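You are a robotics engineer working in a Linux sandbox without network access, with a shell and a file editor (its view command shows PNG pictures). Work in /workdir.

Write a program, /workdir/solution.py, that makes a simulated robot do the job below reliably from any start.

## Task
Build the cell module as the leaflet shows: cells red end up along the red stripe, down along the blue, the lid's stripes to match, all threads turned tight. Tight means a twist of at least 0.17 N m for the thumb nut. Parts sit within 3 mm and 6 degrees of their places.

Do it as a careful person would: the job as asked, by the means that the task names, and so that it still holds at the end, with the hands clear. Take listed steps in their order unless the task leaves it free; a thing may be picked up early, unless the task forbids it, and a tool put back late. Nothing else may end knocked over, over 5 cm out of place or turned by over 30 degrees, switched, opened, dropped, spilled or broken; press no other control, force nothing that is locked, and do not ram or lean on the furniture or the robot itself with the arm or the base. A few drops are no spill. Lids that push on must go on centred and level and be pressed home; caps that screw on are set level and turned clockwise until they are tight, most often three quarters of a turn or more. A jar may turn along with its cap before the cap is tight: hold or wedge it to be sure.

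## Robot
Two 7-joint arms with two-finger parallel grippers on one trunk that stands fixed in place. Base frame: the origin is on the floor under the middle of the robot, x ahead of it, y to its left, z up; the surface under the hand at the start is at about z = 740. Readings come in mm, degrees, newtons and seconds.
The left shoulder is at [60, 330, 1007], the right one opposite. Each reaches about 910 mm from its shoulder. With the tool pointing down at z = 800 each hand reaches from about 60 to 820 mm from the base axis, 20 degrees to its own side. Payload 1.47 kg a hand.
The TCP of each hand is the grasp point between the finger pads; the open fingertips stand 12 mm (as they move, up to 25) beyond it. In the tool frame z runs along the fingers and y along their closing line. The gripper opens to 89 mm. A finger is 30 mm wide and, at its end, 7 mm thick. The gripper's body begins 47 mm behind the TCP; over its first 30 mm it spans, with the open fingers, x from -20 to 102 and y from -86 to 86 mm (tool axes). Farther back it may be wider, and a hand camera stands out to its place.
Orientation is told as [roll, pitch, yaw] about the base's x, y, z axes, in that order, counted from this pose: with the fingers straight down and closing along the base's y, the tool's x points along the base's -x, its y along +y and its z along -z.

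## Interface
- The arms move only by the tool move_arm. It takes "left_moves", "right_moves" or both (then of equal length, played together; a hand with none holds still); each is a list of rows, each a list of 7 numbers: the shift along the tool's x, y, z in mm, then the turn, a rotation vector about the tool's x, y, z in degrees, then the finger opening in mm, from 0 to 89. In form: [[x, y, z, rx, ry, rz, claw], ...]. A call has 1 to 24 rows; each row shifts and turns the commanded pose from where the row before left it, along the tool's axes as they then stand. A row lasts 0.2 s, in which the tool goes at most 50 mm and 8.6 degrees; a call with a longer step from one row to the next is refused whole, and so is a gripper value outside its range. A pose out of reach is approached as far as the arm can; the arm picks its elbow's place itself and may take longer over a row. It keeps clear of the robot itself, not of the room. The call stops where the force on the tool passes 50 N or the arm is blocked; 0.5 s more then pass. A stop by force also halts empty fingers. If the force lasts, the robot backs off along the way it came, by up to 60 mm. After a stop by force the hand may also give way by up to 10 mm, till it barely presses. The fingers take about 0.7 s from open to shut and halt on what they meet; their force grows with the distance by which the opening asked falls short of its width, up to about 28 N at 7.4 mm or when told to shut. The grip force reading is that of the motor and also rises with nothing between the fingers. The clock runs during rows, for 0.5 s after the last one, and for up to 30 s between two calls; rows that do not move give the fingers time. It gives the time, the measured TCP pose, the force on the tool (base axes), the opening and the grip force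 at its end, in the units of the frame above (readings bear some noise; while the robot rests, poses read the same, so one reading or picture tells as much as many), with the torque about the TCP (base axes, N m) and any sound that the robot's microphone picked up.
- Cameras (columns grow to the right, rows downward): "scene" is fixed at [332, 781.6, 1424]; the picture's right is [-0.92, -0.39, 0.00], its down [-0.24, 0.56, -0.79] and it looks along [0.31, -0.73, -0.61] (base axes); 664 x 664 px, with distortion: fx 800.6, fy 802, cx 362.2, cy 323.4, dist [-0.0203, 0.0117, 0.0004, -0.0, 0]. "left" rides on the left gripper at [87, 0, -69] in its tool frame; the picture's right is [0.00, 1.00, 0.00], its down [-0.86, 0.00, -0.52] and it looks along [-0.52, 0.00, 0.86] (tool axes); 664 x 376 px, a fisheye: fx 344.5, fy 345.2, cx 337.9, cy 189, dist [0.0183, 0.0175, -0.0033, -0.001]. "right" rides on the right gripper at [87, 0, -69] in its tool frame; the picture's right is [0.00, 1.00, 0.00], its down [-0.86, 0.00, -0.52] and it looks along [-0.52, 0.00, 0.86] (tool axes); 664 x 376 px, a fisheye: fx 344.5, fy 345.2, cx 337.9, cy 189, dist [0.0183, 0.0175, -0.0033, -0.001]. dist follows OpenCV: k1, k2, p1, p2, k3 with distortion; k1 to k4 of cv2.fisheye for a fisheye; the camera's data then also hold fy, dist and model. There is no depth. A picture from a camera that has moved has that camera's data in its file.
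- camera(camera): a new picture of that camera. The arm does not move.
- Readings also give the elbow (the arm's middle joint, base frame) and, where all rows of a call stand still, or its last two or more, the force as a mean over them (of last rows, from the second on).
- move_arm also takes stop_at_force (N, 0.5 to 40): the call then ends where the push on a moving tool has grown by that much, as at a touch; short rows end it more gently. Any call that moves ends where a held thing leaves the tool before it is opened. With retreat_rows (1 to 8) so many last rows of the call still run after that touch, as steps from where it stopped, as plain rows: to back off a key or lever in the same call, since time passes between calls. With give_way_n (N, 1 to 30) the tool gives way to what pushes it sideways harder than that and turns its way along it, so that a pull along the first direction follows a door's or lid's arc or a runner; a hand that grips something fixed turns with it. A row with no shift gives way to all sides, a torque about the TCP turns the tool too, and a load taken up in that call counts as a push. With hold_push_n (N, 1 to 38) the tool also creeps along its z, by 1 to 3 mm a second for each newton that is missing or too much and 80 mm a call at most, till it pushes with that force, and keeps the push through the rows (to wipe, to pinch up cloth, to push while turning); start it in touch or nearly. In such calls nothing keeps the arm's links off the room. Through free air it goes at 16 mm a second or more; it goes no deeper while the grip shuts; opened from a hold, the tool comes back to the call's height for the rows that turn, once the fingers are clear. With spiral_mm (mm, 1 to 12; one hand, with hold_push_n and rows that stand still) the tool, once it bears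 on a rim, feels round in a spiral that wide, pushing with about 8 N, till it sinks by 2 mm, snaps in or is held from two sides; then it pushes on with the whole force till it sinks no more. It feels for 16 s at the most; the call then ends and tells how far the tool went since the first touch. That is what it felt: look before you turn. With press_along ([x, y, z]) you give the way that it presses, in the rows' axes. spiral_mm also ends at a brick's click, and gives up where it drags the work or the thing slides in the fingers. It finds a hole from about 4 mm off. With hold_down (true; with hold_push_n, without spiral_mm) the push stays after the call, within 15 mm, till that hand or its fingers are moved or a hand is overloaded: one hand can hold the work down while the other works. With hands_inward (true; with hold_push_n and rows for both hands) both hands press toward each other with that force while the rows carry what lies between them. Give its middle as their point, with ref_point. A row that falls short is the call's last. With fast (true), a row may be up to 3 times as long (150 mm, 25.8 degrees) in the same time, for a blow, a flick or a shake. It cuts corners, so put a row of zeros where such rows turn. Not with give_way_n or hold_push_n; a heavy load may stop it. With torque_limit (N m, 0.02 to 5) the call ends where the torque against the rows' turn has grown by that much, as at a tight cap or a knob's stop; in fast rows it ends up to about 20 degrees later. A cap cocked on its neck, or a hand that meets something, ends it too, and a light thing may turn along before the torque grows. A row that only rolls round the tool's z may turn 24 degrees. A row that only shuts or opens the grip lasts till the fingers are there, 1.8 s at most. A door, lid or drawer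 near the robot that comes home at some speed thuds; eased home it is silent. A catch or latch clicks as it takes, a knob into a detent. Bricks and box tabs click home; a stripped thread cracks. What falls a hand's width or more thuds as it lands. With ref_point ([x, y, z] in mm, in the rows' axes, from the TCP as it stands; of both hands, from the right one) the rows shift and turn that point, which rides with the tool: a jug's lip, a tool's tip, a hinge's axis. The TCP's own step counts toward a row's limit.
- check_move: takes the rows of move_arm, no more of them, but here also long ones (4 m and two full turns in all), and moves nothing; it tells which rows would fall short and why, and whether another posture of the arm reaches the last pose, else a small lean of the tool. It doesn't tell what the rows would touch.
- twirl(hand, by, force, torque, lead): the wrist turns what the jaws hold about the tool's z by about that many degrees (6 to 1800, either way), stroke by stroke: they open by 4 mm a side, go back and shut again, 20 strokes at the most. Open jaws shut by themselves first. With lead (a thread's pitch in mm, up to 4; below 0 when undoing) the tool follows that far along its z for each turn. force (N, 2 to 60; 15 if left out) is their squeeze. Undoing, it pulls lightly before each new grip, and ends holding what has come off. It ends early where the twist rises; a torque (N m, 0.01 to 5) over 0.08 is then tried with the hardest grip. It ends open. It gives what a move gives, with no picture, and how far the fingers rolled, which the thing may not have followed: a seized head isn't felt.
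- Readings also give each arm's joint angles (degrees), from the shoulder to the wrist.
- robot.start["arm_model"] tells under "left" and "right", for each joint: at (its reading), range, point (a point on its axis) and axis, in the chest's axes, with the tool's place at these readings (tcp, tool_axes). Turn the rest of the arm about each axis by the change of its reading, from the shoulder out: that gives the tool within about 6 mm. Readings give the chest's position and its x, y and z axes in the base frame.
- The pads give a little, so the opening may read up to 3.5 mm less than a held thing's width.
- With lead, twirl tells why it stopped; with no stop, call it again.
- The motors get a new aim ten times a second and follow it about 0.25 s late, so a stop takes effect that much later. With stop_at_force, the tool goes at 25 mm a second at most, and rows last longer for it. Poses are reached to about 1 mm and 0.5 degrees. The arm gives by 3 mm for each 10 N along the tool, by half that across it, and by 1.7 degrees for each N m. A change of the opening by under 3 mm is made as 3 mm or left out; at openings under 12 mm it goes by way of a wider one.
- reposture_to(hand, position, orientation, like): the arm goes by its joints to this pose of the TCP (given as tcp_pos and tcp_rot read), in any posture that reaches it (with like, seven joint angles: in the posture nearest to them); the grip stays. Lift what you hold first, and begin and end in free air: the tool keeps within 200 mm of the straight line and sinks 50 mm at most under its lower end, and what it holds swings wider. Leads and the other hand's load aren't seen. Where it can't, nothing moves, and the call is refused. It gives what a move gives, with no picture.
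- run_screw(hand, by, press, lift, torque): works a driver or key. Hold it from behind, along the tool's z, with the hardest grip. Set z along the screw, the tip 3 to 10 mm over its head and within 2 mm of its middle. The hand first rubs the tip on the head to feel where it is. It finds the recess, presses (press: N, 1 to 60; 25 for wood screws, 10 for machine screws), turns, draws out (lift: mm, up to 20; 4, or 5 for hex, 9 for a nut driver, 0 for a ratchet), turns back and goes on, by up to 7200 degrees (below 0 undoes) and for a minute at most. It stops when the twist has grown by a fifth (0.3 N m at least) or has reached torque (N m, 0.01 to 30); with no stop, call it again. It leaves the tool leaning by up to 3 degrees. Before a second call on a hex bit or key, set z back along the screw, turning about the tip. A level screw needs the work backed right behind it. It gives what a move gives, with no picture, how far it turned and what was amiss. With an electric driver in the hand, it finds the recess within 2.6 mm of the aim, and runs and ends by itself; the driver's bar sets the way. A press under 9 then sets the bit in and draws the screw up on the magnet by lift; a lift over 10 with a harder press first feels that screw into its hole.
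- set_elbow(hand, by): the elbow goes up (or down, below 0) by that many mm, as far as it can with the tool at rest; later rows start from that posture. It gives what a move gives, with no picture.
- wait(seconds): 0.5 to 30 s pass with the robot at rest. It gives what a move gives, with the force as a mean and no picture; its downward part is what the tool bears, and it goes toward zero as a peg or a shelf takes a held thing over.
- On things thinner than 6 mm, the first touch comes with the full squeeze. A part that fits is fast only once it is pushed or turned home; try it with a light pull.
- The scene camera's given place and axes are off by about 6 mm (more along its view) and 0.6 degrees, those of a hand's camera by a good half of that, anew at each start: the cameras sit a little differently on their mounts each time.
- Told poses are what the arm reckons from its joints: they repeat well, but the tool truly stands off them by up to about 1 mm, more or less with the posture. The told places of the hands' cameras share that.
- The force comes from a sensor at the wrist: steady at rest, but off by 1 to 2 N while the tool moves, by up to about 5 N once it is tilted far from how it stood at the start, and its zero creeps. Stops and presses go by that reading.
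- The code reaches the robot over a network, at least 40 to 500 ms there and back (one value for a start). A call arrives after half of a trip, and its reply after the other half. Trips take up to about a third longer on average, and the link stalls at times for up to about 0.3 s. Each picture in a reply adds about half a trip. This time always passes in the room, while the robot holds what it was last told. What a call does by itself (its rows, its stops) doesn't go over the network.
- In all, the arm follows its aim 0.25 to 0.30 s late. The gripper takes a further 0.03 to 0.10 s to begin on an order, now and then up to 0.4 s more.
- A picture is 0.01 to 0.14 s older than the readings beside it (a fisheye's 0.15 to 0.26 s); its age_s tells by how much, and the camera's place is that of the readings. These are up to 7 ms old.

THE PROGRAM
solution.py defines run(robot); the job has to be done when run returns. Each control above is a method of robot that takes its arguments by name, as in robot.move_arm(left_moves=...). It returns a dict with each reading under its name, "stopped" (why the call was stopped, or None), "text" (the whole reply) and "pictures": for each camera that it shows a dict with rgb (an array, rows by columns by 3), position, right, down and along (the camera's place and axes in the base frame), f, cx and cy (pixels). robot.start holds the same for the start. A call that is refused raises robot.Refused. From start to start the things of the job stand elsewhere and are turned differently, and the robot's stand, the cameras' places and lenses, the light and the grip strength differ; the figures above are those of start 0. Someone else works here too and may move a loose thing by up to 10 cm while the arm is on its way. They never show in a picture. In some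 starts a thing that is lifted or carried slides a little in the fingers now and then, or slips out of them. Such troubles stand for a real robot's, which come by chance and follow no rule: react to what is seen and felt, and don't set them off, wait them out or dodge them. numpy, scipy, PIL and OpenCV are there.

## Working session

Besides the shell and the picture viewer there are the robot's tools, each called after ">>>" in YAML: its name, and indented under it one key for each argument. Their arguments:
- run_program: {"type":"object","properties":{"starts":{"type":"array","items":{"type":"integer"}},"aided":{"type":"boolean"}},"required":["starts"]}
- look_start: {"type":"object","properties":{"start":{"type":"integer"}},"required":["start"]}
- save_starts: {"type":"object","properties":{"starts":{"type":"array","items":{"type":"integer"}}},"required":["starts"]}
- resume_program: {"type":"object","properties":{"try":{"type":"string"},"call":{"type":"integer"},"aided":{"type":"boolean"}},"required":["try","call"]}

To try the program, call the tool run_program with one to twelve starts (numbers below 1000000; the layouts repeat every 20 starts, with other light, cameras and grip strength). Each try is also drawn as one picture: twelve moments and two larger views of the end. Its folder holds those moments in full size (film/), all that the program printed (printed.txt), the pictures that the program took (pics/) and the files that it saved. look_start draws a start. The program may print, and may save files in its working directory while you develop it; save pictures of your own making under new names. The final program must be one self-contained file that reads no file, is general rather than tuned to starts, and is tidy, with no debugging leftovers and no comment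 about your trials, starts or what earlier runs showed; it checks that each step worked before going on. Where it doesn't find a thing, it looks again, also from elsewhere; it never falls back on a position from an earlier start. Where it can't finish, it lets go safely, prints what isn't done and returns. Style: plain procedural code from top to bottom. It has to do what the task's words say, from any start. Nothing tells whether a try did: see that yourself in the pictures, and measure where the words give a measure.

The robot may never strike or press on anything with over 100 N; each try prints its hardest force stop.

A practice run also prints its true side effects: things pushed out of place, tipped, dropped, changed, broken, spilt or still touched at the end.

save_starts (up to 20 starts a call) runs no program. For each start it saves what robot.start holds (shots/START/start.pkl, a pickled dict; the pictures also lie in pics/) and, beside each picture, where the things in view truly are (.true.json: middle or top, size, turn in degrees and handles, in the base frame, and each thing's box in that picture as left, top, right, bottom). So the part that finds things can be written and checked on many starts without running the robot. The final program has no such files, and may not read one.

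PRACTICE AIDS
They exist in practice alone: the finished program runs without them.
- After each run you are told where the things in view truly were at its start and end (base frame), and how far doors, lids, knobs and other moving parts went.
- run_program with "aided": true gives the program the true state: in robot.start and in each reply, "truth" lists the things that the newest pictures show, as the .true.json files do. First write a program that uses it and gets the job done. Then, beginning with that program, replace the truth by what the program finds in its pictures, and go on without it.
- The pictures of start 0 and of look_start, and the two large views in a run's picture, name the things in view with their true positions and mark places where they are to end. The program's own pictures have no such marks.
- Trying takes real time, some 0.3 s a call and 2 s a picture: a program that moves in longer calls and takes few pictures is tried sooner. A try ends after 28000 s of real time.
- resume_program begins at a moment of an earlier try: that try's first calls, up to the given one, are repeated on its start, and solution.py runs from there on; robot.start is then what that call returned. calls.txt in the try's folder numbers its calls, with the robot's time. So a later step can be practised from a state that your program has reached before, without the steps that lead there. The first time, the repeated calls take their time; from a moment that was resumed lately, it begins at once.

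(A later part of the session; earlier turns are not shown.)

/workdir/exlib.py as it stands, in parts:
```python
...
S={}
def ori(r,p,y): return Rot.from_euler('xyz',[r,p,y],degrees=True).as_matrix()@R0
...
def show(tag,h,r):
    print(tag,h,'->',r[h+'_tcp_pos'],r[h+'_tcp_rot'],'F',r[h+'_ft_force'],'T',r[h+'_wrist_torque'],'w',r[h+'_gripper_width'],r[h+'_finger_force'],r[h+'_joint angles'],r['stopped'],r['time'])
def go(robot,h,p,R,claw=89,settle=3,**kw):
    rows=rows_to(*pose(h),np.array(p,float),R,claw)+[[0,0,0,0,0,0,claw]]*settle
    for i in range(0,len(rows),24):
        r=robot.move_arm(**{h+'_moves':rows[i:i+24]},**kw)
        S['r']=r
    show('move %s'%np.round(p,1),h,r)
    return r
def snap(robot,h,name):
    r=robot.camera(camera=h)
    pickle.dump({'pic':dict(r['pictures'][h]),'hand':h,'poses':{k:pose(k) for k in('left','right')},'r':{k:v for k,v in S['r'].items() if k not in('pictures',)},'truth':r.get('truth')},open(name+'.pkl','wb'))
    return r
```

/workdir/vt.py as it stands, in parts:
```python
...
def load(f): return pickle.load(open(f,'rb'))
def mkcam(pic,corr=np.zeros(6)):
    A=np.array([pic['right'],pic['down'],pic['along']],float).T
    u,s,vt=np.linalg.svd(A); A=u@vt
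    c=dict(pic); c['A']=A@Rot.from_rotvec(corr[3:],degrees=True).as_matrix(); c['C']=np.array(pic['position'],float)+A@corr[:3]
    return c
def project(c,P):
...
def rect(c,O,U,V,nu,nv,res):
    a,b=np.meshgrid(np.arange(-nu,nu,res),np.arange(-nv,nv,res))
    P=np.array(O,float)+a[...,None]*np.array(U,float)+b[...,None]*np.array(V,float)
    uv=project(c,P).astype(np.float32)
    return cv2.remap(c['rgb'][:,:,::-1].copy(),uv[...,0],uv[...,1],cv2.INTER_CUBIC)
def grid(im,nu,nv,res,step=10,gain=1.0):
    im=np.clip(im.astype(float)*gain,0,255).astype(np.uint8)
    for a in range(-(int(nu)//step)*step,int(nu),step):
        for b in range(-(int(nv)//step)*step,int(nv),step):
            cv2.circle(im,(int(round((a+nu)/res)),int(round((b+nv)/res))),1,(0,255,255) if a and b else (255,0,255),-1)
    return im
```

View /workdir/v/a.png

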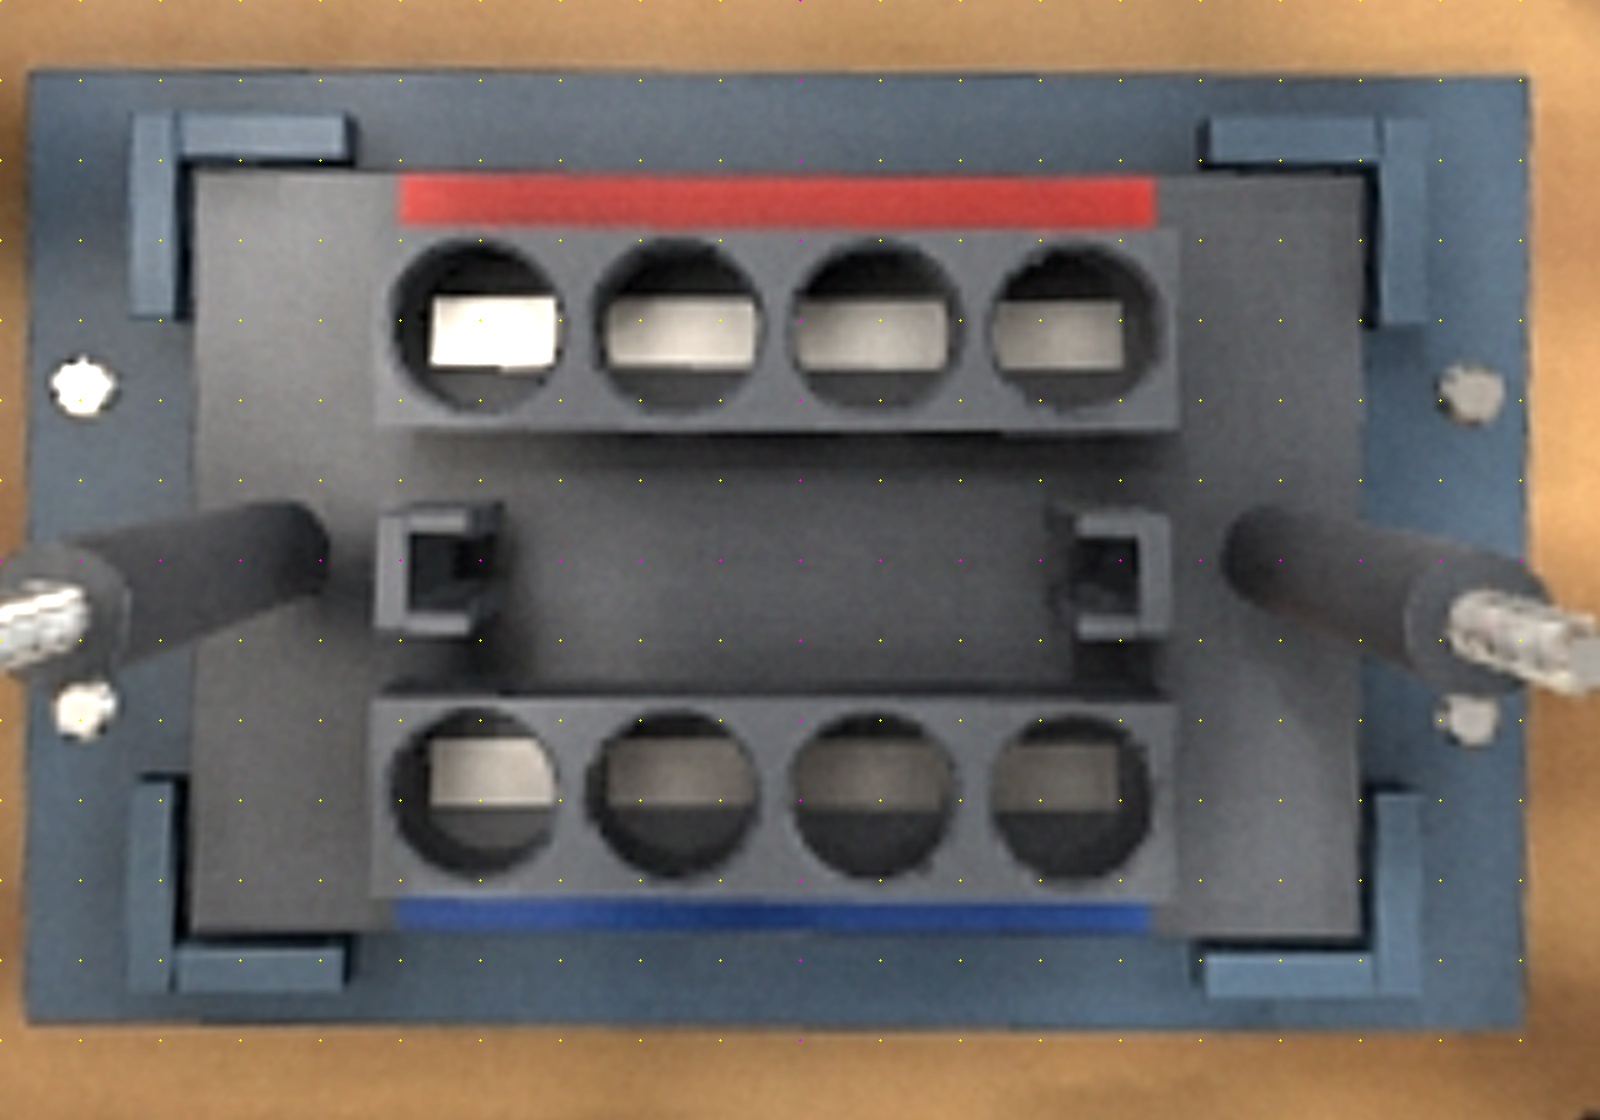

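```bash
cd /workdir && cat > ef.py <<'EOF'
from vt import *
from scipy.optimize import least_squares
CH={'lum':(.33,.34,.33),'warm':(1,0,-1),'red':(1,-.5,-.5),'blue':(-1,0,1),'green':(-.5,1,-.5),'yellow':(.5,.5,-1),'dark':(-.33,-.34,-.33),'cool':(-1,0,1),'rg':(1,-1,0),'gr':(-1,1,0),'R':(1,0,0),'nR':(-1,0,0)}
def chan(c,name):
    if name not in c.setdefault('ch',{}):
        c['ch'][name]=cv2.GaussianBlur(c['rgb'].astype(np.float32)@np.float32(CH[name]),(0,0),0.7)
    return c['ch'][name]
def line(a,b,out,n,cue,tag=''):
    a,b=np.array(a,float),np.array(b,float); t=(np.arange(n)+.5)[:,None]/n
    return dict(P=a+t*(b-a),T=np.tile((b-a)/np.linalg.norm(b-a),(n,1)),N=np.tile(np.array(out,float),(n,1)),cue=cue,tag=tag)
def circle(c,r,n,cue,a0=0,a1=360,tag=''):
    t=np.radians(a0+(a1-a0)*(np.arange(n)+.5)/n); N=np.stack([np.cos(t),np.sin(t),0*t],1)
    return dict(P=np.array(c,float)+r*N,T=np.stack([-np.sin(t),np.cos(t),0*t],1),N=N,cue=cue,tag=tag)
def cyl(c,r,z0,z1,eye,n,cue,tag=''):
    d=np.array(eye[:2])-c[:2]; L=np.linalg.norm(d); a=np.arctan2(d[1],d[0]); b=np.arccos(min(r/L,1)); o=[]
    for s in(-1,1):
        N=np.array([np.cos(a+s*b),np.sin(a+s*b),0]); p=np.array([c[0],c[1],0])+r*N
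        o.append(line(p+[0,0,z0],p+[0,0,z1],N,n,cue,tag))
    return o
def place(E,R,t):
    return [dict(e,P=e['P']@R.T+t,T=e['T']@R.T,N=e['N']@R.T) for e in E]
def search(c,E,w,thr=2):
    out=[]
    for e in E:
        uv=project(c,e['P']); t=project(c,e['P']+.2*e['T'])-uv; n=np.stack([t[:,1],-t[:,0]],1); n/=np.linalg.norm(n,axis=1,keepdims=True)+1e-9
        n*=np.sign(np.sum(n*(project(c,e['P']+.2*e['N'])-uv),1))[:,None]
        s=np.arange(-w-1,w+1.01,.5); q=uv[:,None]+s[None,:,None]*n[:,None]
        v=map_coordinates(chan(c,e['cue']),[q[...,1],q[...,0]],order=1,mode='nearest')
        g=v[:,:-2]-v[:,2:]; s=s[1:-1]
        k=np.argmax(g[:,1:-1],1)+1; i=np.arange(len(k)); a,b,d=g[i,k-1],g[i,k],g[i,k+1]
        off=s[k]+.25*(a-d)/np.minimum(a-2*b+d,-1e-6)
        H,W=c['rgb'].shape[:2]
        ok=(b>thr)&(b>=a)&(b>=d)&(uv[:,0]>w+2)&(uv[:,0]<W-w-3)&(uv[:,1]>w+2)&(uv[:,1]<H-w-3)
        out.append((uv+off[:,None]*n,n,ok))
    return [np.concatenate(x) for x in zip(*out)]
def fit(model,x0,widths,prior=None,verbose=True):
    x=np.array(x0,float)
    for w in widths:
        M=[search(c,E,w) for c,E in model(x)]
        def res(x):
            return np.concatenate([np.sum((project(c,np.concatenate([e['P'] for e in E]))-m[0])*m[1],1)[m[2]] for (c,E),m in zip(model(x),M)])
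        for it in range(3):
            r=res(x); J=np.stack([(res(x+1e-3*d)-r)/1e-3 for d in np.eye(len(x))],1)
            for _ in range(1):
                W=1/(1+(r/(w/4))**2)
            H=J.T@(J*W[:,None])+np.diag(1/prior**2); g=J.T@(W*r)+(x-x0)/prior**2
            x=x-np.linalg.solve(H,g)
        r=res(x)
        if verbose: print(w,len(r),'med',np.median(abs(r)).round(3),'in',np.mean(abs(r)<.6).round(2))
    return x,M,np.sqrt(np.diag(np.linalg.inv(H)))*np.median(abs(r))*1.5
def draw(c,E,m=None,sc=3,gain=1.5):
    im=cv2.resize(np.clip(c['rgb'][:,:,::-1]*gain,0,255).astype(np.uint8),None,fx=sc,fy=sc,interpolation=cv2.INTER_CUBIC)
    for p in project(c,np.concatenate([e['P'] for e in E])): cv2.circle(im,tuple(np.round((p+.5)*sc-.5).astype(int).tolist()),1,(0,255,0),-1)
    if m is not None:
        for p in m[0][m[2]]: cv2.circle(im,tuple(np.round((p+.5)*sc-.5).astype(int).tolist()),1,(255,0,255),-1)
    return im
def rz(a): a=np.radians(a); return np.array([[np.cos(a),-np.sin(a),0],[np.sin(a),np.cos(a),0],[0,0,1]])
EOF
cat > g1.py <<'EOF'
from ef import *
import glob
D=[load(f) for f in sorted(glob.glob('runs/003_start3/f[rl]*.pkl'))]
G0=dict(nx=550,ny=30,nyaw=0,fx=550,fy=30,fyaw=0,na=60,nb=94,nz=743,row=27,pitch=23.5,sr=10.3,sz=760,st_x=46.5,st_y=46.5,st_z=747,post=62,pr=6,gx=4,gy=40,gz=772,gxo=7,gyo=43,bw=12,bl=47)
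names=list(G0)
def frame(g,eye):
    E=[]
    for s in(-1,1):
        for k in range(4): E.append(circle([s*g['row'],(k-1.5)*g['pitch'],g['sz']],g['sr'],16,'dark'))
        cue='red' if s<0 else 'blue'
        E.append(line([s*g['st_x'],-44,g['st_z']],[s*g['st_x'],44,g['st_z']],[s,0,0],20,cue))
        for t in(-1,1): E.append(line([s*42,t*g['st_y'],g['st_z']],[s*45.5,t*g['st_y'],g['st_z']],[0,t,0],3,cue))
    return E
def nest(g):
    E=[]
    for s in(-1,1):
        E.append(line([s*g['na'],-90,g['nz']],[s*g['na'],90,g['nz']],[s,0,0],30,'cool'))
        E.append(line([-56,s*g['nb'],g['nz']],[56,s*g['nb'],g['nz']],[0,s,0],20,'cool'))
    return E
stage=0
def model(x):
    g=dict(zip(names,x[12:])); out=[]
    En=place(nest(g),rz(g['nyaw']),[g['nx'],g['ny'],0]); Ef=place(frame(g,None),rz(g['fyaw']),[g['fx'],g['fy'],0])
    for d in D:
        c=mkcam(d['pic'],x[:6] if d['hand']=='right' else x[6:12]); c['ch']=d.setdefault('ch',{})
        out.append((c,En+(Ef if stage else [])))
    return out
if __name__=='__main__':
    x0=np.array([0]*12+list(G0.values()),float); prior=np.array([5,5,5,1,1,1]*2+[10]*len(names),float)
    x,M,sd=fit(model,x0,[14,8,4,3],prior)
    stage=1
    x,M,sd=fit(model,x,[6,4,3,2,2],prior)
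    print(x[:12].round(2),sd[:12].round(2)); print({n:(round(v,2),round(s,2)) for n,v,s in zip(names,x[12:].tolist(),sd[12:].tolist())})
    pickle.dump(x,open('x3.pkl','wb'))
    mm=model(x)
    for i,((c,E),m) in enumerate(zip(mm,M)):
        r=np.sum((project(c,np.concatenate([e['P'] for e in E]))-m[0])*m[1],1)[m[2]]; print(i,np.median(abs(r)).round(2),end='; ')
    cv2.imwrite('v/a.png',draw(*mm[3+13],M[3+13],sc=2.4));
EOF
time python3 g1.py
```

```text
14 1767 med 0.419 in 0.63
8 1755 med 0.358 in 0.7
4 1777 med 0.312 in 0.75
3 1781 med 0.292 in 0.77
6 5524 med 0.539 in 0.54
4 5591 med 0.491 in 0.57
3 5595 med 0.471 in 0.58
2 5460 med 0.427 in 0.61
2 5441 med 0.417 in 0.62
[ 3.2   1.    2.43 -0.02 -0.38 -0.03 -3.4   3.75  4.24 -0.04 -0.05  0.39] [0.11 0.14 0.3  0.04 0.03 0.04 0.15 0.18 0.3  0.05 0.04 0.04]
{'nx': (550.05, 0.02), 'ny': (28.55, 0.03), 'nyaw': (-0.39, 0.05), 'fx': (549.93, 0.01), 'fy': (28.77, 0.02), 'fyaw': (-0.35, 0.05), 'na': (59.69, 0.11), 'nb': (93.68, 0.17), 'nz': (741.32, 0.13), 'row': (26.85, 0.05), 'pitch': (22.84, 0.04), 'sr': (9.8, 0.02), 'sz': (758.65, 0.11), 'st_x': (45.75, 0.09), 'st_y': (45.7, 0.09), 'st_z': (747.23, 0.14), 'post': (62.0, 6.25), 'pr': (6.0, 6.25), 'gx': (4.0, 6.25), 'gy': (40.0, 6.25), 'gz': (772.0, 6.25), 'gxo': (7.0, 6.25), 'gyo': (43.0, 6.25), 'bw': (12.0, 6.25), 'bl': (47.0, 6.25)}
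0 1.17; 1 1.24; 2 1.42; 3 0.6; 4 0.29; 5 0.45; 6 0.24; 7 0.85; 8 1.3; 9 0.37; 10 0.27; 11 0.29; 12 0.29; 13 0.3; 14 0.23; 15 0.31; 16 0.31; 17 0.42; 18 0.65; 19 0.43; 20 0.49; 21 0.35; 22 0.2; 
real	0m3.261s
user	0m4.897s
sys	0m0.244s
```

View /workdir/v/a.png

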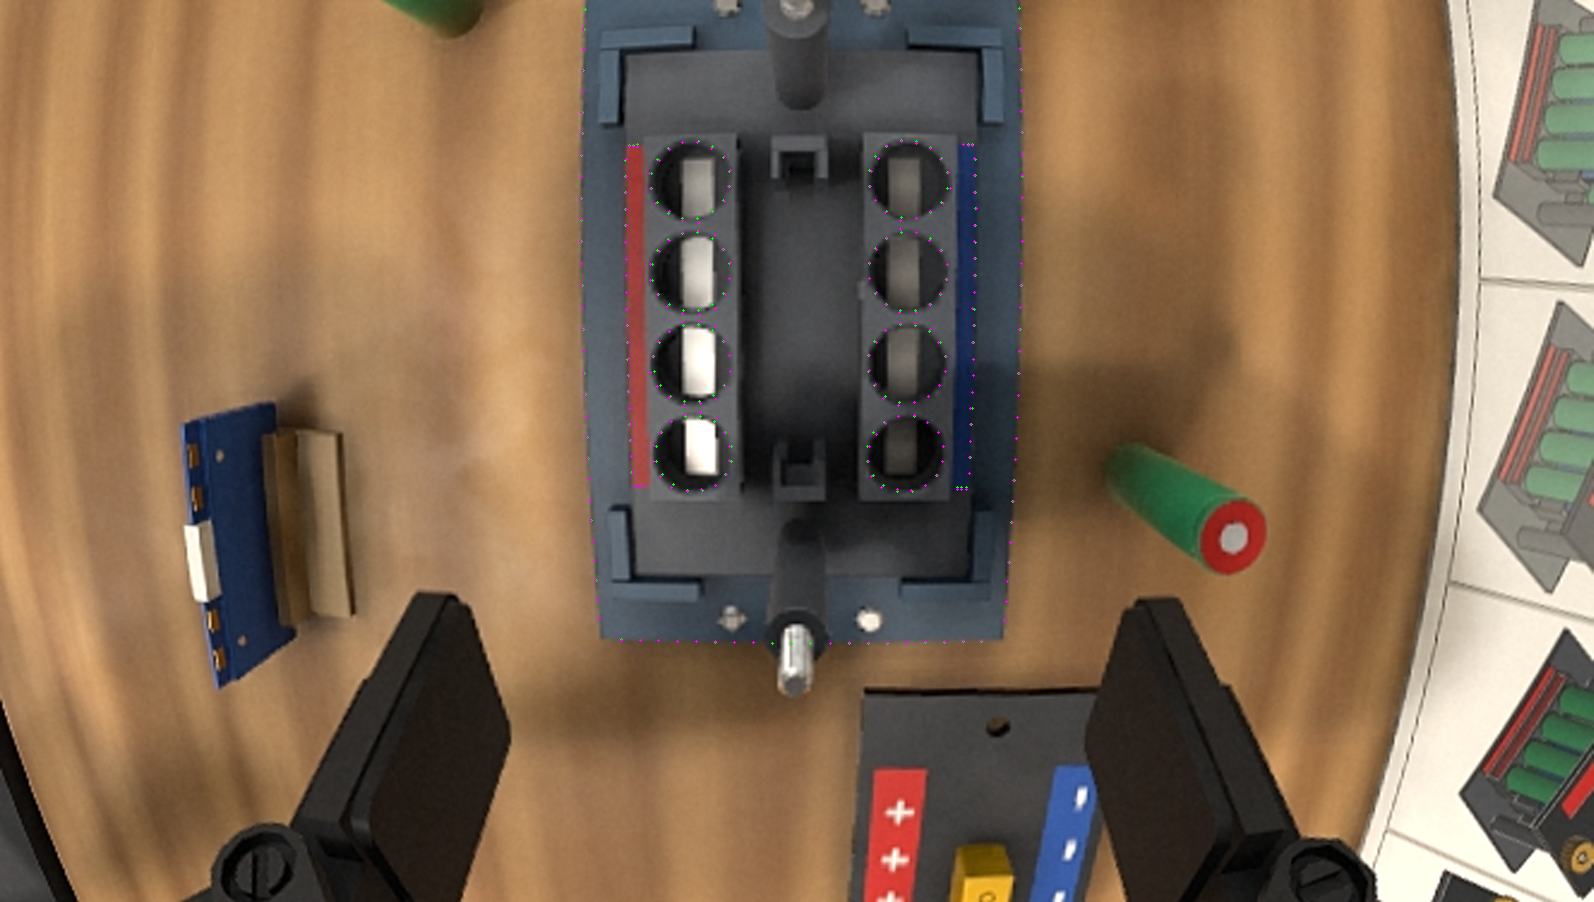

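```bash
cd /workdir && cat > g2.py <<'EOF'
from g1 import *
import g1
x3=pickle.load(open('x3.pkl','rb'))
g0=dict(zip(names,x3[12:]))
free=['nb','na','nz','row','pitch','sr','sz','st_x','st_y','st_z','fx','fy','fyaw']
cams0=[mkcam(d['pic'],x3[:6] if d['hand']=='right' else x3[6:12]) for d in D]
def model2(x):
    g=dict(g0); g.update(zip(free,x))
    En=place(nest(g),rz(g['nyaw']),[g['nx'],g['ny'],0]); Ef=place(frame(g,None),rz(g['fyaw']),[g['fx'],g['fy'],0])
    out=[]
    for i,d in enumerate(D):
        c=dict(cams0[i]); v=x[len(free)+6*i:len(free)+6*i+6]; Q=Rot.from_rotvec(v[3:],degrees=True).as_matrix(); O=np.array([550,30,750.])
        c['C']=O+Q@(c['C']-O)+v[:3]; c['A']=Q@c['A']; c['ch']=d.setdefault('ch',{})
        out.append((c,En+Ef))
    return out
if __name__=='__main__':
    x0=np.array([g0[k] for k in free]+[0]*6*len(D),float); x0[0]=94; x0[2]=743
    prior=np.array([.01,10,.01]+[10]*(len(free)-3)+[1,1,2,.15,.15,.15]*len(D))
    x,M,sd=fit(model2,x0,[4,3,2,2],prior)
    print({n:(round(v,2),round(s,2)) for n,v,s in zip(free,x.tolist(),sd.tolist())})
    np.set_printoptions(suppress=True,linewidth=200)
    for i,d in enumerate(D): print(d['hand'],d['r'][d['hand']+'_tcp_rot'],x[len(free)+6*i:len(free)+6*i+6].round(2))
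    pickle.dump(([c for c,E in model2(x)],dict(g0,**dict(zip(free,x)))),open('cams3.pkl','wb'))
EOF
time python3 g2.py
```

```text
4 5588 med 0.245 in 0.79
3 5591 med 0.248 in 0.8
2 5591 med 0.243 in 0.81
2 5587 med 0.241 in 0.81
{'nb': (94.0, 0.0), 'na': (59.89, 0.01), 'nz': (743.0, 0.0), 'row': (26.98, 0.01), 'pitch': (22.97, 0.01), 'sr': (9.83, 0.01), 'sz': (760.1, 0.05), 'st_x': (45.98, 0.02), 'st_y': (45.92, 0.02), 'st_z': (748.7, 0.06), 'fx': (549.97, 0.01), 'fy': (28.64, 0.02), 'fyaw': (-0.38, 0.01)}
left [0.0, 0.0, 0.0] [ 0.71 -0.12  2.55  0.04 -0.03  0.01]
left [0.0, 0.0, 0.0] [ 0.88  0.08  2.31 -0.01  0.05 -0.02]
left [0.0, 18.8, 0.2] [ 1.07 -0.14  2.37  0.05 -0.04 -0.03]
left [0.0, -20.0, -0.1] [ 0.3  -0.12  2.08 -0.05  0.03 -0.01]
left [-0.2, 0.1, 45.0] [-0.14 -0.51  2.55  0.02  0.09 -0.01]
left [0.1, -0.1, 89.9] [ 0.12 -1.05  2.62  0.02  0.05  0.03]
left [0.1, 19.9, 89.9] [ 0.05 -0.44  2.44  0.05  0.06 -0.02]
left [-0.2, -0.1, 135.2] [ 0.45 -1.56  2.06 -0.02  0.01  0.06]
left [0.2, -0.1, 179.9] [ 1.1  -1.74  2.23 -0.   -0.01  0.02]
left [-0.2, 0.1, 90.0] [-0.09 -0.93  2.44  0.04  0.05  0.02]
right [0.0, 0.1, -0.1] [-0.39  0.11  2.62  0.03 -0.02 -0.01]
right [0.0, 0.1, -0.1] [-0.35 -0.24  2.47  0.02 -0.03 -0.02]
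right [0.2, 19.7, 0.4] [-0.23 -0.11  2.35  0.09 -0.03 -0.04]
right [-0.1, -20.1, -0.2] [-0.51  0.07  2.13 -0.03 -0.01 -0.01]
right [-0.1, 0.0, -44.8] [-0.15  0.13  2.11  0.03 -0.02  0.03]
right [-0.1, 0.1, -90.1] [-0.02  0.26  2.19 -0.03 -0.04  0.01]
right [0.2, 19.9, -90.2] [ 0.08  0.07  2.55 -0.03 -0.02 -0.02]
right [-0.2, -0.1, -134.8] [ 0.35  0.15  2.02  0.03  0.02 -0.03]
right [0.1, 0.0, -179.9] [-0.1   0.22  2.66  0.05 -0.03  0.01]
right [0.2, 20.0, -179.8] [-0.13  0.14  3.03  0.01  0.01 -0.01]
right [-0.2, -0.1, 134.7] [-0.06  0.1   2.62  0.01 -0.06  0.07]
right [0.1, 0.1, -134.7] [-0.05  0.32  2.2  -0.05  0.01 -0.02]
right [0.0, 0.0, -45.2] [-0.04  0.21  2.22  0.01 -0.04  0.01]
real	0m4.191s
user	0m5.075s
sys	0m0.354s
```

```bash
cd /workdir && cat > g3.py <<'EOF'
from g1 import *
np.set_printoptions(suppress=True,linewidth=200)
g=dict(G0,na=59.9,nb=94,nz=3,row=27,pitch=23,sr=9.85,sz=20.1,st_x=46,st_y=46,st_z=8.5)
E0=nest(g)+frame(g,None)
for h in('left','right'):
    DD=[d for d in D if d['hand']==h]
    def model(x):
        E=place(E0,rz(x[9]),x[6:9]); out=[]
        for i,d in enumerate(DD):
            c=mkcam(d['pic'],x[:6]); c['ch']=d.setdefault('ch',{})
            if len(x)>10: c['C']=c['C']+x[10+3*i:13+3*i]
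            out.append((c,E))
        return out
    x0=np.array([0]*6+[550,30,740,0.]); 
    x,M,sd=fit(model,x0,[14,8,4,3,2],np.array([5,5,5,1,1,1,10,10,10,3]),verbose=False)
    print(h,x.round(2))
    x,M,sd=fit(model,np.r_[x,np.zeros(3*len(DD))],[3,2],np.array([5,5,5,1,1,1,10,10,10,3]+[.3]*3*len(DD)))
    print(h,x[:10].round(2)); print(x[10:].reshape(-1,3).round(2))
cams,gg=load('cams3.pkl')
O=np.array([gg['fx'],gg['fy'],0]); R=rz(gg['fyaw'])
ims=[]
for z in (770,773,776):
    row=[]
    for i in (5,6,15,16,2):
      for s in(-1,1):
        row.append(grid(rect(cams[i],O+R@[0,40*s,z],R[:,0],R[:,1],10,12,1/14),10,12,1/14,step=2,gain=2.5))
    ims.append(np.hstack(row[:6]))
cv2.imwrite('v/a.png',np.vstack(ims))
row=[]
for i in (0,1,3,8,10,11,13,18):
    for s in (-1,1):
        row.append(grid(rect(cams[i],O+R@[0,62*s,822],R[:,1],[0,0,-1],10,22,1/10),10,22,1/10,step=2,gain=1.5))
cv2.imwrite('v/b.png',np.vstack([np.hstack(row[:8]),np.hstack(row[8:])]))
EOF
time python3 g3.py
```

```text
left [ -3.04   4.1    2.83  -0.1    0.07   0.43 549.13  29.5  739.    -0.4 ]
3 2388 med 0.243 in 0.79
2 2391 med 0.248 in 0.8
left [ -3.37   4.26   2.86  -0.07   0.21   0.24 549.12  29.49 739.03  -0.16]
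[[ 0.03 -0.1   0.09]
 [ 0.19  0.16 -0.08]
 [-0.08 -0.2  -0.02]
 [ 0.04  0.01 -0.09]
 [-0.29 -0.05  0.06]
 [ 0.04  0.01  0.18]
 [ 0.06  0.1   0.06]
 [ 0.01 -0.01 -0.17]
 [ 0.05  0.01 -0.11]
 [-0.07  0.07  0.08]]
right [  3.18   1.11   1.8   -0.02  -0.35  -0.09 550.12  28.52 738.15  -0.33]
3 3209 med 0.241 in 0.79
2 3201 med 0.257 in 0.79
right [  2.95   1.16   1.8   -0.01  -0.3   -0.13 550.09  28.51 738.13  -0.27]
[[-0.08  0.05  0.15]
 [-0.04 -0.25  0.03]
 [-0.14 -0.18 -0.05]
 [-0.09  0.05 -0.12]
 [ 0.08 -0.04 -0.2 ]
 [ 0.09 -0.02 -0.13]
 [ 0.15 -0.03  0.06]
 [ 0.3  -0.03 -0.24]
 [-0.22  0.13  0.18]
 [-0.06  0.09  0.36]
 [-0.12  0.14  0.13]
 [-0.07  0.08 -0.08]
 [ 0.18  0.01 -0.08]]
real	0m2.247s
user	0m2.715s
sys	0m0.275s
```

View /workdir/v/a.png

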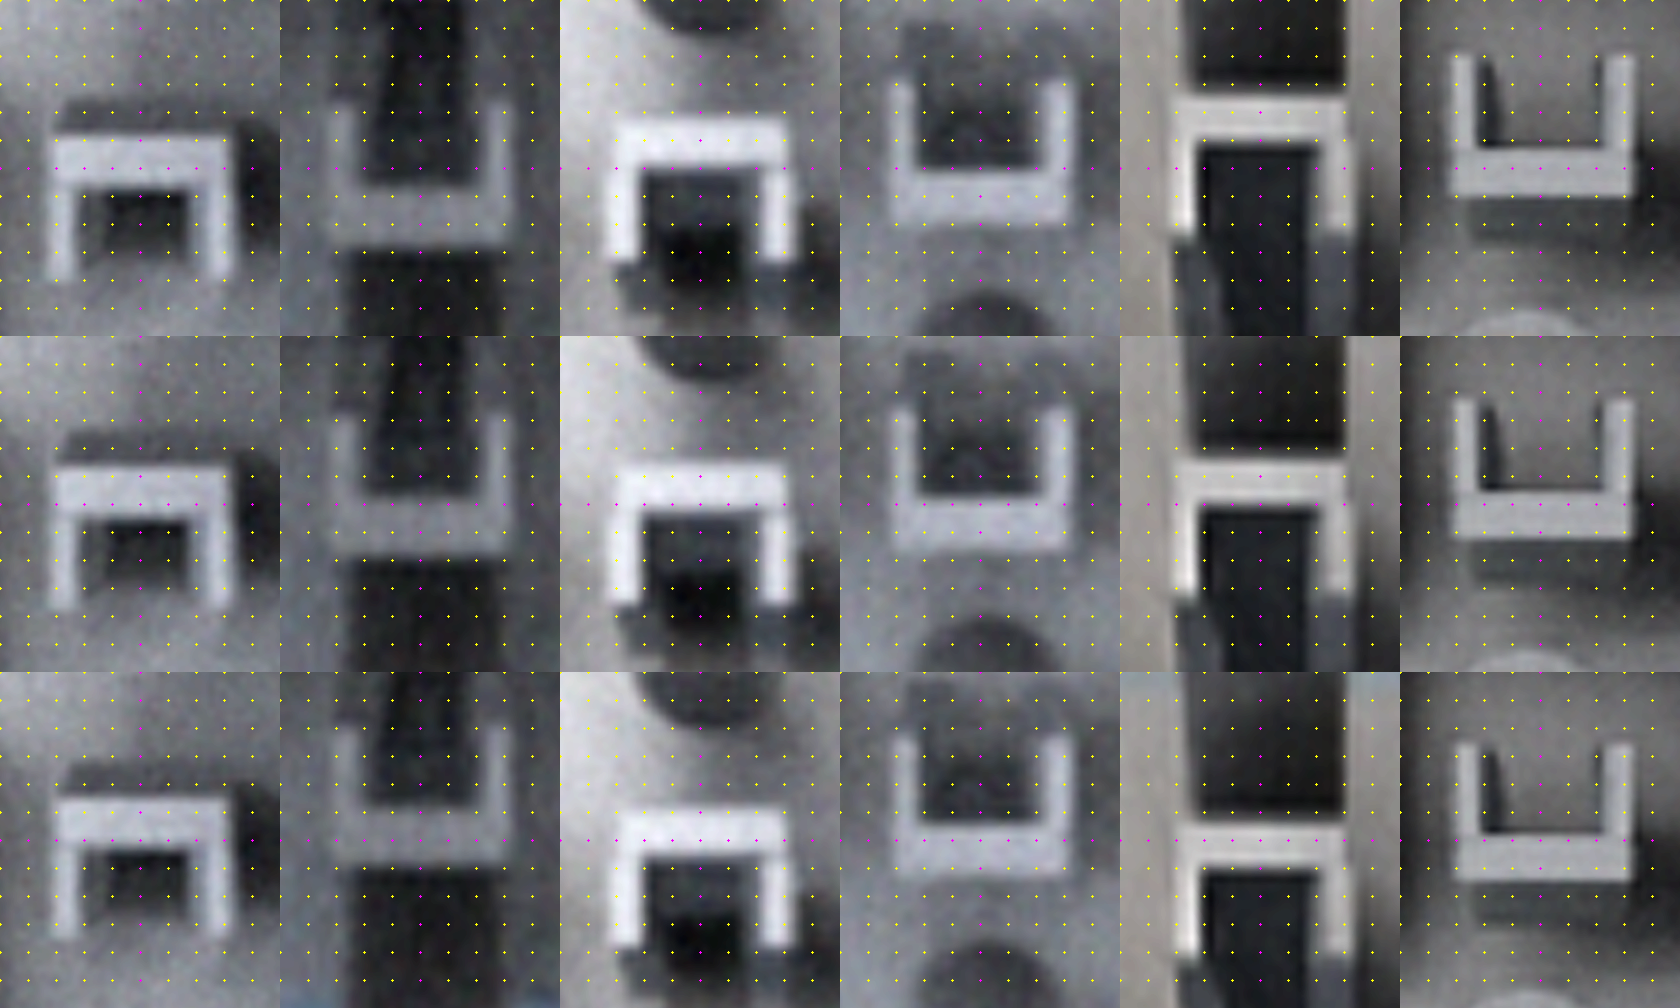

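View /workdir/v/b.png

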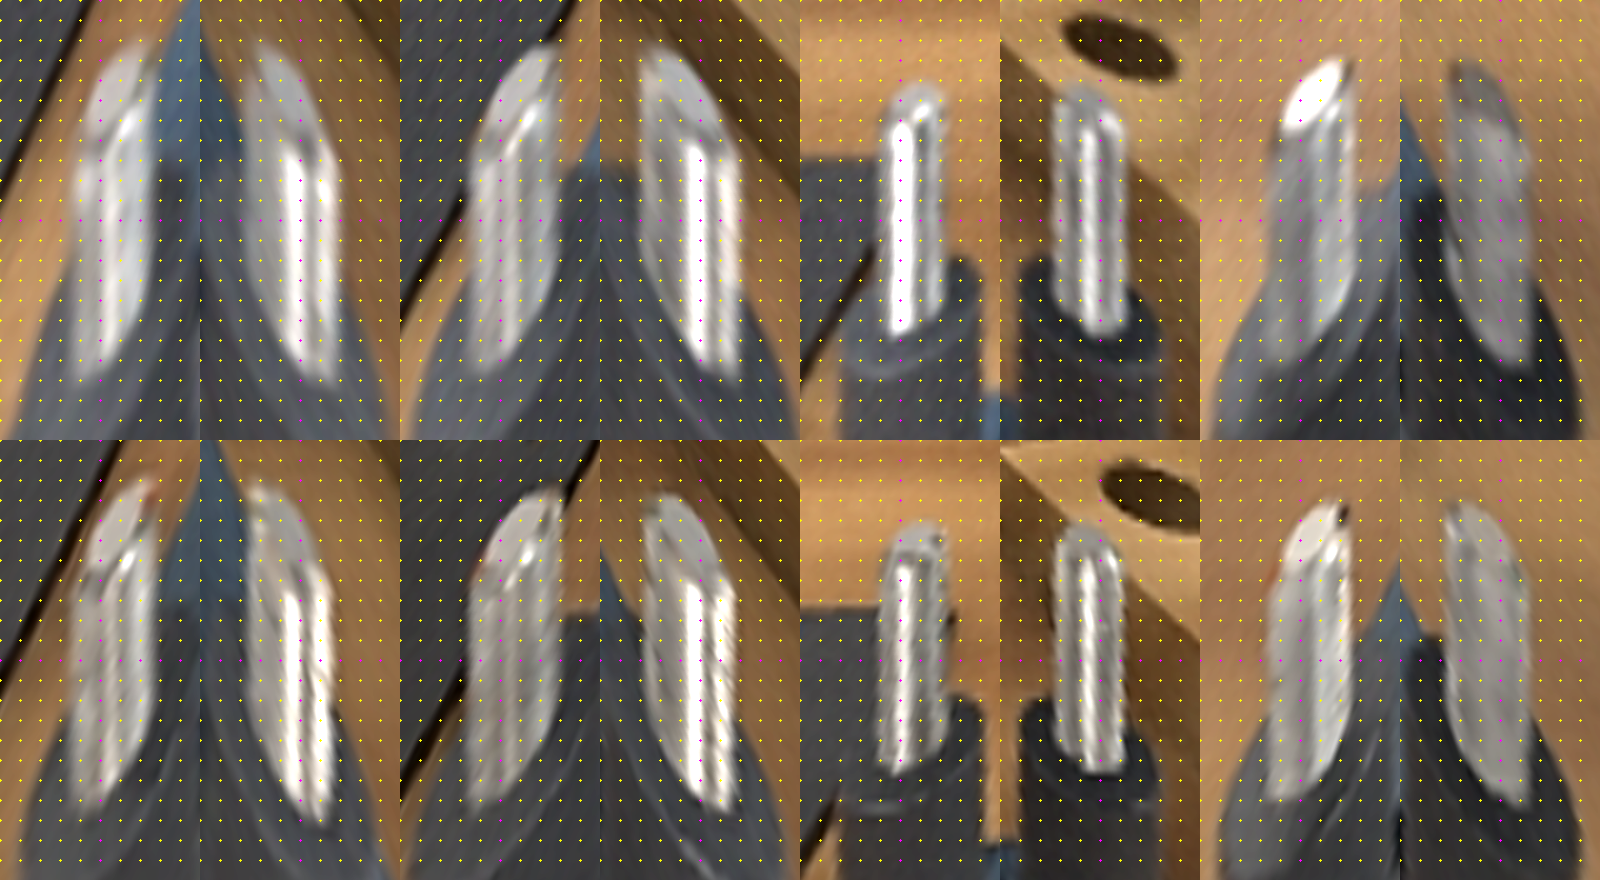

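```bash
cd /workdir && cat exlib.py > solution.py; cat >> solution.py <<'EOF'
def rep(robot,h,p,e,like):
    try:
        r=robot.reposture_to(hand=h,position=p,orientation=e,like=like); S['r']=r; show('rep',h,r); print(r['text'].split('chest axes')[1])
    except robot.Refused as e: print('refused',e)
def run(robot):
    S['r']=robot.start
    rep(robot,'left',[400,400,1000],[0,0,90],[-10,-10,0,125,0,60,-100])
    rep(robot,'right',[400,-400,1000],[0,0,-90],[-10,-10,0,125,0,60,-100])
    r=robot.check_move(left_moves=[[0,300,0,0,0,0,89],[0,0,0,0,0,120,89],[0,0,0,0,0,-300,89]]); print(r)
    r=robot.check_move(left_moves=[[0,100,0,0,0,0,89]]); print(r)
    go(robot,'right',[450,-150,1000],ori(0,0,-90))
    go(robot,'left',[450,200,980],ori(0,0,90))
    go(robot,'left',[450,250,930],ori(0,0,180))
    go(robot,'left',[450,250,930],ori(0,0,270))
    go(robot,'left',[450,120,990],ori(0,-50,270))
    for i,(yaw,w) in enumerate([(-90,89),(-90,40),(-90,18),(-180,18),(-180,89),(-270,24)]):
        go(robot,'right',[450,-70,930],ori(0,0,yaw),w,settle=5); snap(robot,'left','g%d'%i); snap(robot,'right','h%d'%i)
EOF
```

```text
(no output)
```

>>> run_program:
  starts: [3]

```text
start 3: the program ran to its end; ended at 42 s after 27 calls; force stops 0; side effects: none; picture: runs/004_start3/film.png
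truly, at the start (base frame, mm): battery cell middle [413.0, 281.0, 772.0], turned -169.0 degrees; battery cell middle [630.0, 251.0, 778.0], turned -105.0 degrees; battery cell middle [619.0, 212.0, 778.0], turned -105.0 degrees; battery cell middle [449.0, 123.0, 772.0], turned -151.0 degrees; battery cell middle [691.0, 276.0, 778.0], turned -105.0 degrees; battery cell middle [680.0, 237.0, 778.0], turned -105.0 degrees; battery cell middle [670.0, 199.0, 778.0], turned -105.0 degrees; battery cell middle [646.0, -14.0, 772.0], turned 24.0 degrees; protection board middle [383.0, -30.0, 766.0], turned -94.0 degrees; contact lid middle [608.0, -153.0, 752.0], turned -92.0 degrees; thumb nut middle [611.0, -313.0, 746.0], turned -119.0 degrees; thumb nut middle [686.0, -259.0, 746.0], turned 179.0 degrees; board rest middle [383.0, -30.0, 748.0], turned -94.0 degrees; cell frame middle [550.0, 30.0, 788.0], turned -90.0 degrees; cell block middle [650.0, 225.0, 751.0], turned -105.0 degrees
truly, at the end (base frame, mm): battery cell middle [413.0, 281.0, 772.0], turned -169.0 degrees; battery cell middle [619.0, 212.0, 778.0], turned -105.0 degrees; battery cell middle [449.0, 123.0, 772.0], turned -151.0 degrees; battery cell middle [691.0, 276.0, 778.0], turned -105.0 degrees; battery cell middle [680.0, 237.0, 778.0], turned -105.0 degrees; battery cell middle [670.0, 199.0, 778.0], turned -105.0 degrees; battery cell middle [646.0, -14.0, 772.0], turned 24.0 degrees; protection board middle [383.0, -30.0, 766.0], turned -94.0 degrees; contact lid middle [608.0, -153.0, 752.0], turned -92.0 degrees; thumb nut middle [611.0, -313.0, 746.0], turned -119.0 degrees; thumb nut middle [686.0, -259.0, 746.0], turned 179.0 degrees; board rest middle [383.0, -30.0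, 748.0], turned -94.0 degrees; cell frame middle [550.0, 30.0, 788.0], turned -90.0 degrees; cell block middle [650.0, 225.0, 751.0], turned -105.0 degrees; module leaflet middle [862.0, -47.0, 873.0], turned -89.0 degrees
10.7, -25.2, -1.0, 135.7, -0.3, 69.5, -101.4] None 4.8
: [[1.0, -0.0001, 0.0], [0.0001, 1.0, -0.0001], [0.0, 0.0001, 1.0]]
{'stopped': None, 'text': "left hand would fall short: row 1, 2, 3 (row 1: the arm would meet the robot's body; short by 50.0 mm and 0.0 degrees; no clear posture reaches the last pose from here)", 'left hand would fall short': "row 1, 2, 3 (row 1: the arm would meet the robot's body; short by 50.0 mm and 0.0 degrees; no clear posture reaches the last pose from here)", 'pictures': {}}
{'stopped': None, 'text': 'every row is in reach', 'every row is in reach': '', 'pictures': {}}
move [ 450 -150 1000] right -> [450.2, -149.6, 999.3] [0.0, 0.0, -89.9] F [0.4, 0.0, 0.3] T [0.0, 0.06, 0.0] w 88.8 0.1 [2.6, -9.3, 20.9, 121.0, 3.5, 67.8, -68.2] None 7.8
move [450 200 980] left -> [449.3, 199.8, 980.2] [0.1, 0.0, 90.1] F [-0.4, 0.1, 0.0] T [-0.02, -0.05, 0.0] w 88.8 0.0 [0.6, -12.2, 16.7, 127.2, 3.9, 64.7, -74.7] None 10.2
move [450 250 930] left -> [450.9, 250.1, 929.8] [-0.1, 0.0, 179.5] F [0.0, 0.1, -0.1] T [-0.01, 0.0, 0.01] w 88.8 0.1 [-9.8, -11.7, 20.6, 135.1, 4.9, 56.0, 7.2] None 14.0
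move [450 250 930] left -> [449.7, 249.9, 929.6] [0.3, -0.1, -89.9] F [0.0, 0.2, -0.1] T [-0.02, -0.01, 0.0] w 88.8 0.0 [-22.1, -13.4, 32.3, 135.4, 8.7, 56.0, 94.7] None 17.7
move [450 120 990] left -> [450.5, 120.0, 990.1] [-0.2, -50.1, -89.8] F [-0.1, 0.4, 0.0] T [0.01, 0.05, 0.03] w 88.8 0.0 [-13.1, -11.0, 19.0, 134.9, 60.9, 66.6, 64.0] None 20.5
move [450 -70 930] right -> [449.5, -70.2, 929.6] [0.0, 0.0, -89.9] F [0.2, 0.5, 0.0] T [-0.07, 0.04, 0.0] w 88.8 0.0 [7.2, 2.3, 26.8, 121.0, -1.3, 57.0, -55.5] None 22.9
move [450 -70 930] right -> [450.5, -71.0, 930.8] [0.0, 0.0, -89.8] F [0.1, 0.6, 0.4] T [-0.08, 0.01, 0.0] w 40.0 0.2 [7.2, 2.3, 26.7, 120.8, -1.3, 57.2, -55.6] None 25.7
move [450 -70 930] right -> [450.1, -69.3, 929.6] [0.0, 0.0, -90.3] F [0.2, -0.1, 0.5] T [0.01, 0.04, 0.01] w 18.0 0.1 [7.3, 2.5, 26.8, 120.8, -1.4, 57.0, -54.9] None 28.4
move [450 -70 930] right -> [449.9, -70.0, 929.7] [0.1, 0.0, -179.8] F [0.0, 0.6, 0.2] T [-0.09, 0.0, 0.0] w 18.0 0.1 [9.8, 2.3, 24.2, 120.8, -1.2, 57.1, 34.4] None 33.2
move [450 -70 930] right -> [449.9, -70.0, 929.7] [0.1, 0.0, 179.7] F [0.2, 0.3, 0.4] T [-0.04, 0.03, 0.0] w 88.8 0.0 [9.8, 2.3, 24.2, 120.8, -1.2, 57.1, 34.9] None 36.0
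move [450 -70 930] right -> [449.8, -69.9, 929.7] [0.0, 0.0, 90.2] F [0.6, 0.6, 0.0] T [-0.09, 0.09, 0.0] w 23.6 0.0 [12.1, 2.3, 21.8, 120.9, -1.1, 57.0, 124.3] None 40.8
```

```bash
cd /workdir && head -4 runs/004_start3/printed.txt; python3 -c "
from vt import *
ims=[]
for i,ax in zip(range(6),[0,0,0,0,0,0]):
    d=load(f'runs/004_start3/g{i}.pkl'); c=mkcam(d['pic'],np.array([-3.3,4.2,2.85,-.08,.15,.3]))
    p,R=d['poses']['right']
    off=15 if i in(0,1,2,5) else 9 if i==3 else 44
    ims.append(grid(rect(c,p+[0,off,30],[1,0,0],[0,0,-1],105,70,1/3.6),105,70,1/3.6,step=10,gain=2.2))
cv2.imwrite('v/a.png',np.vstack([np.hstack(ims[i:i+2]) for i in(0,2,4)]))
"
```

```text
rep left -> [400.0, 399.9, 999.3] [0.1, 0.1, 90.2] F [-0.2, -0.1, 0.1] T [0.02, -0.03, 0.0] w 88.8 0.2 [-10.5, -25.0, -1.0, 135.6, -0.4, 69.5, -101.1] None 2.6
: [[1.0, 0.0, 0.0], [0.0, 1.0, 0.0], [0.0, 0.0, 1.0]]
rep right -> [399.3, -400.4, 1000.4] [0.0, 0.1, -90.1] F [0.4, 0.3, 0.2] T [-0.05, 0.07, 0.0] w 88.8 0.0 [-10.7, -25.2, -1.0, 135.7, -0.3, 69.5, -101.4] None 4.8
: [[1.0, -0.0001, 0.0], [0.0001, 1.0, -0.0001], [0.0, 0.0001, 1.0]]
```

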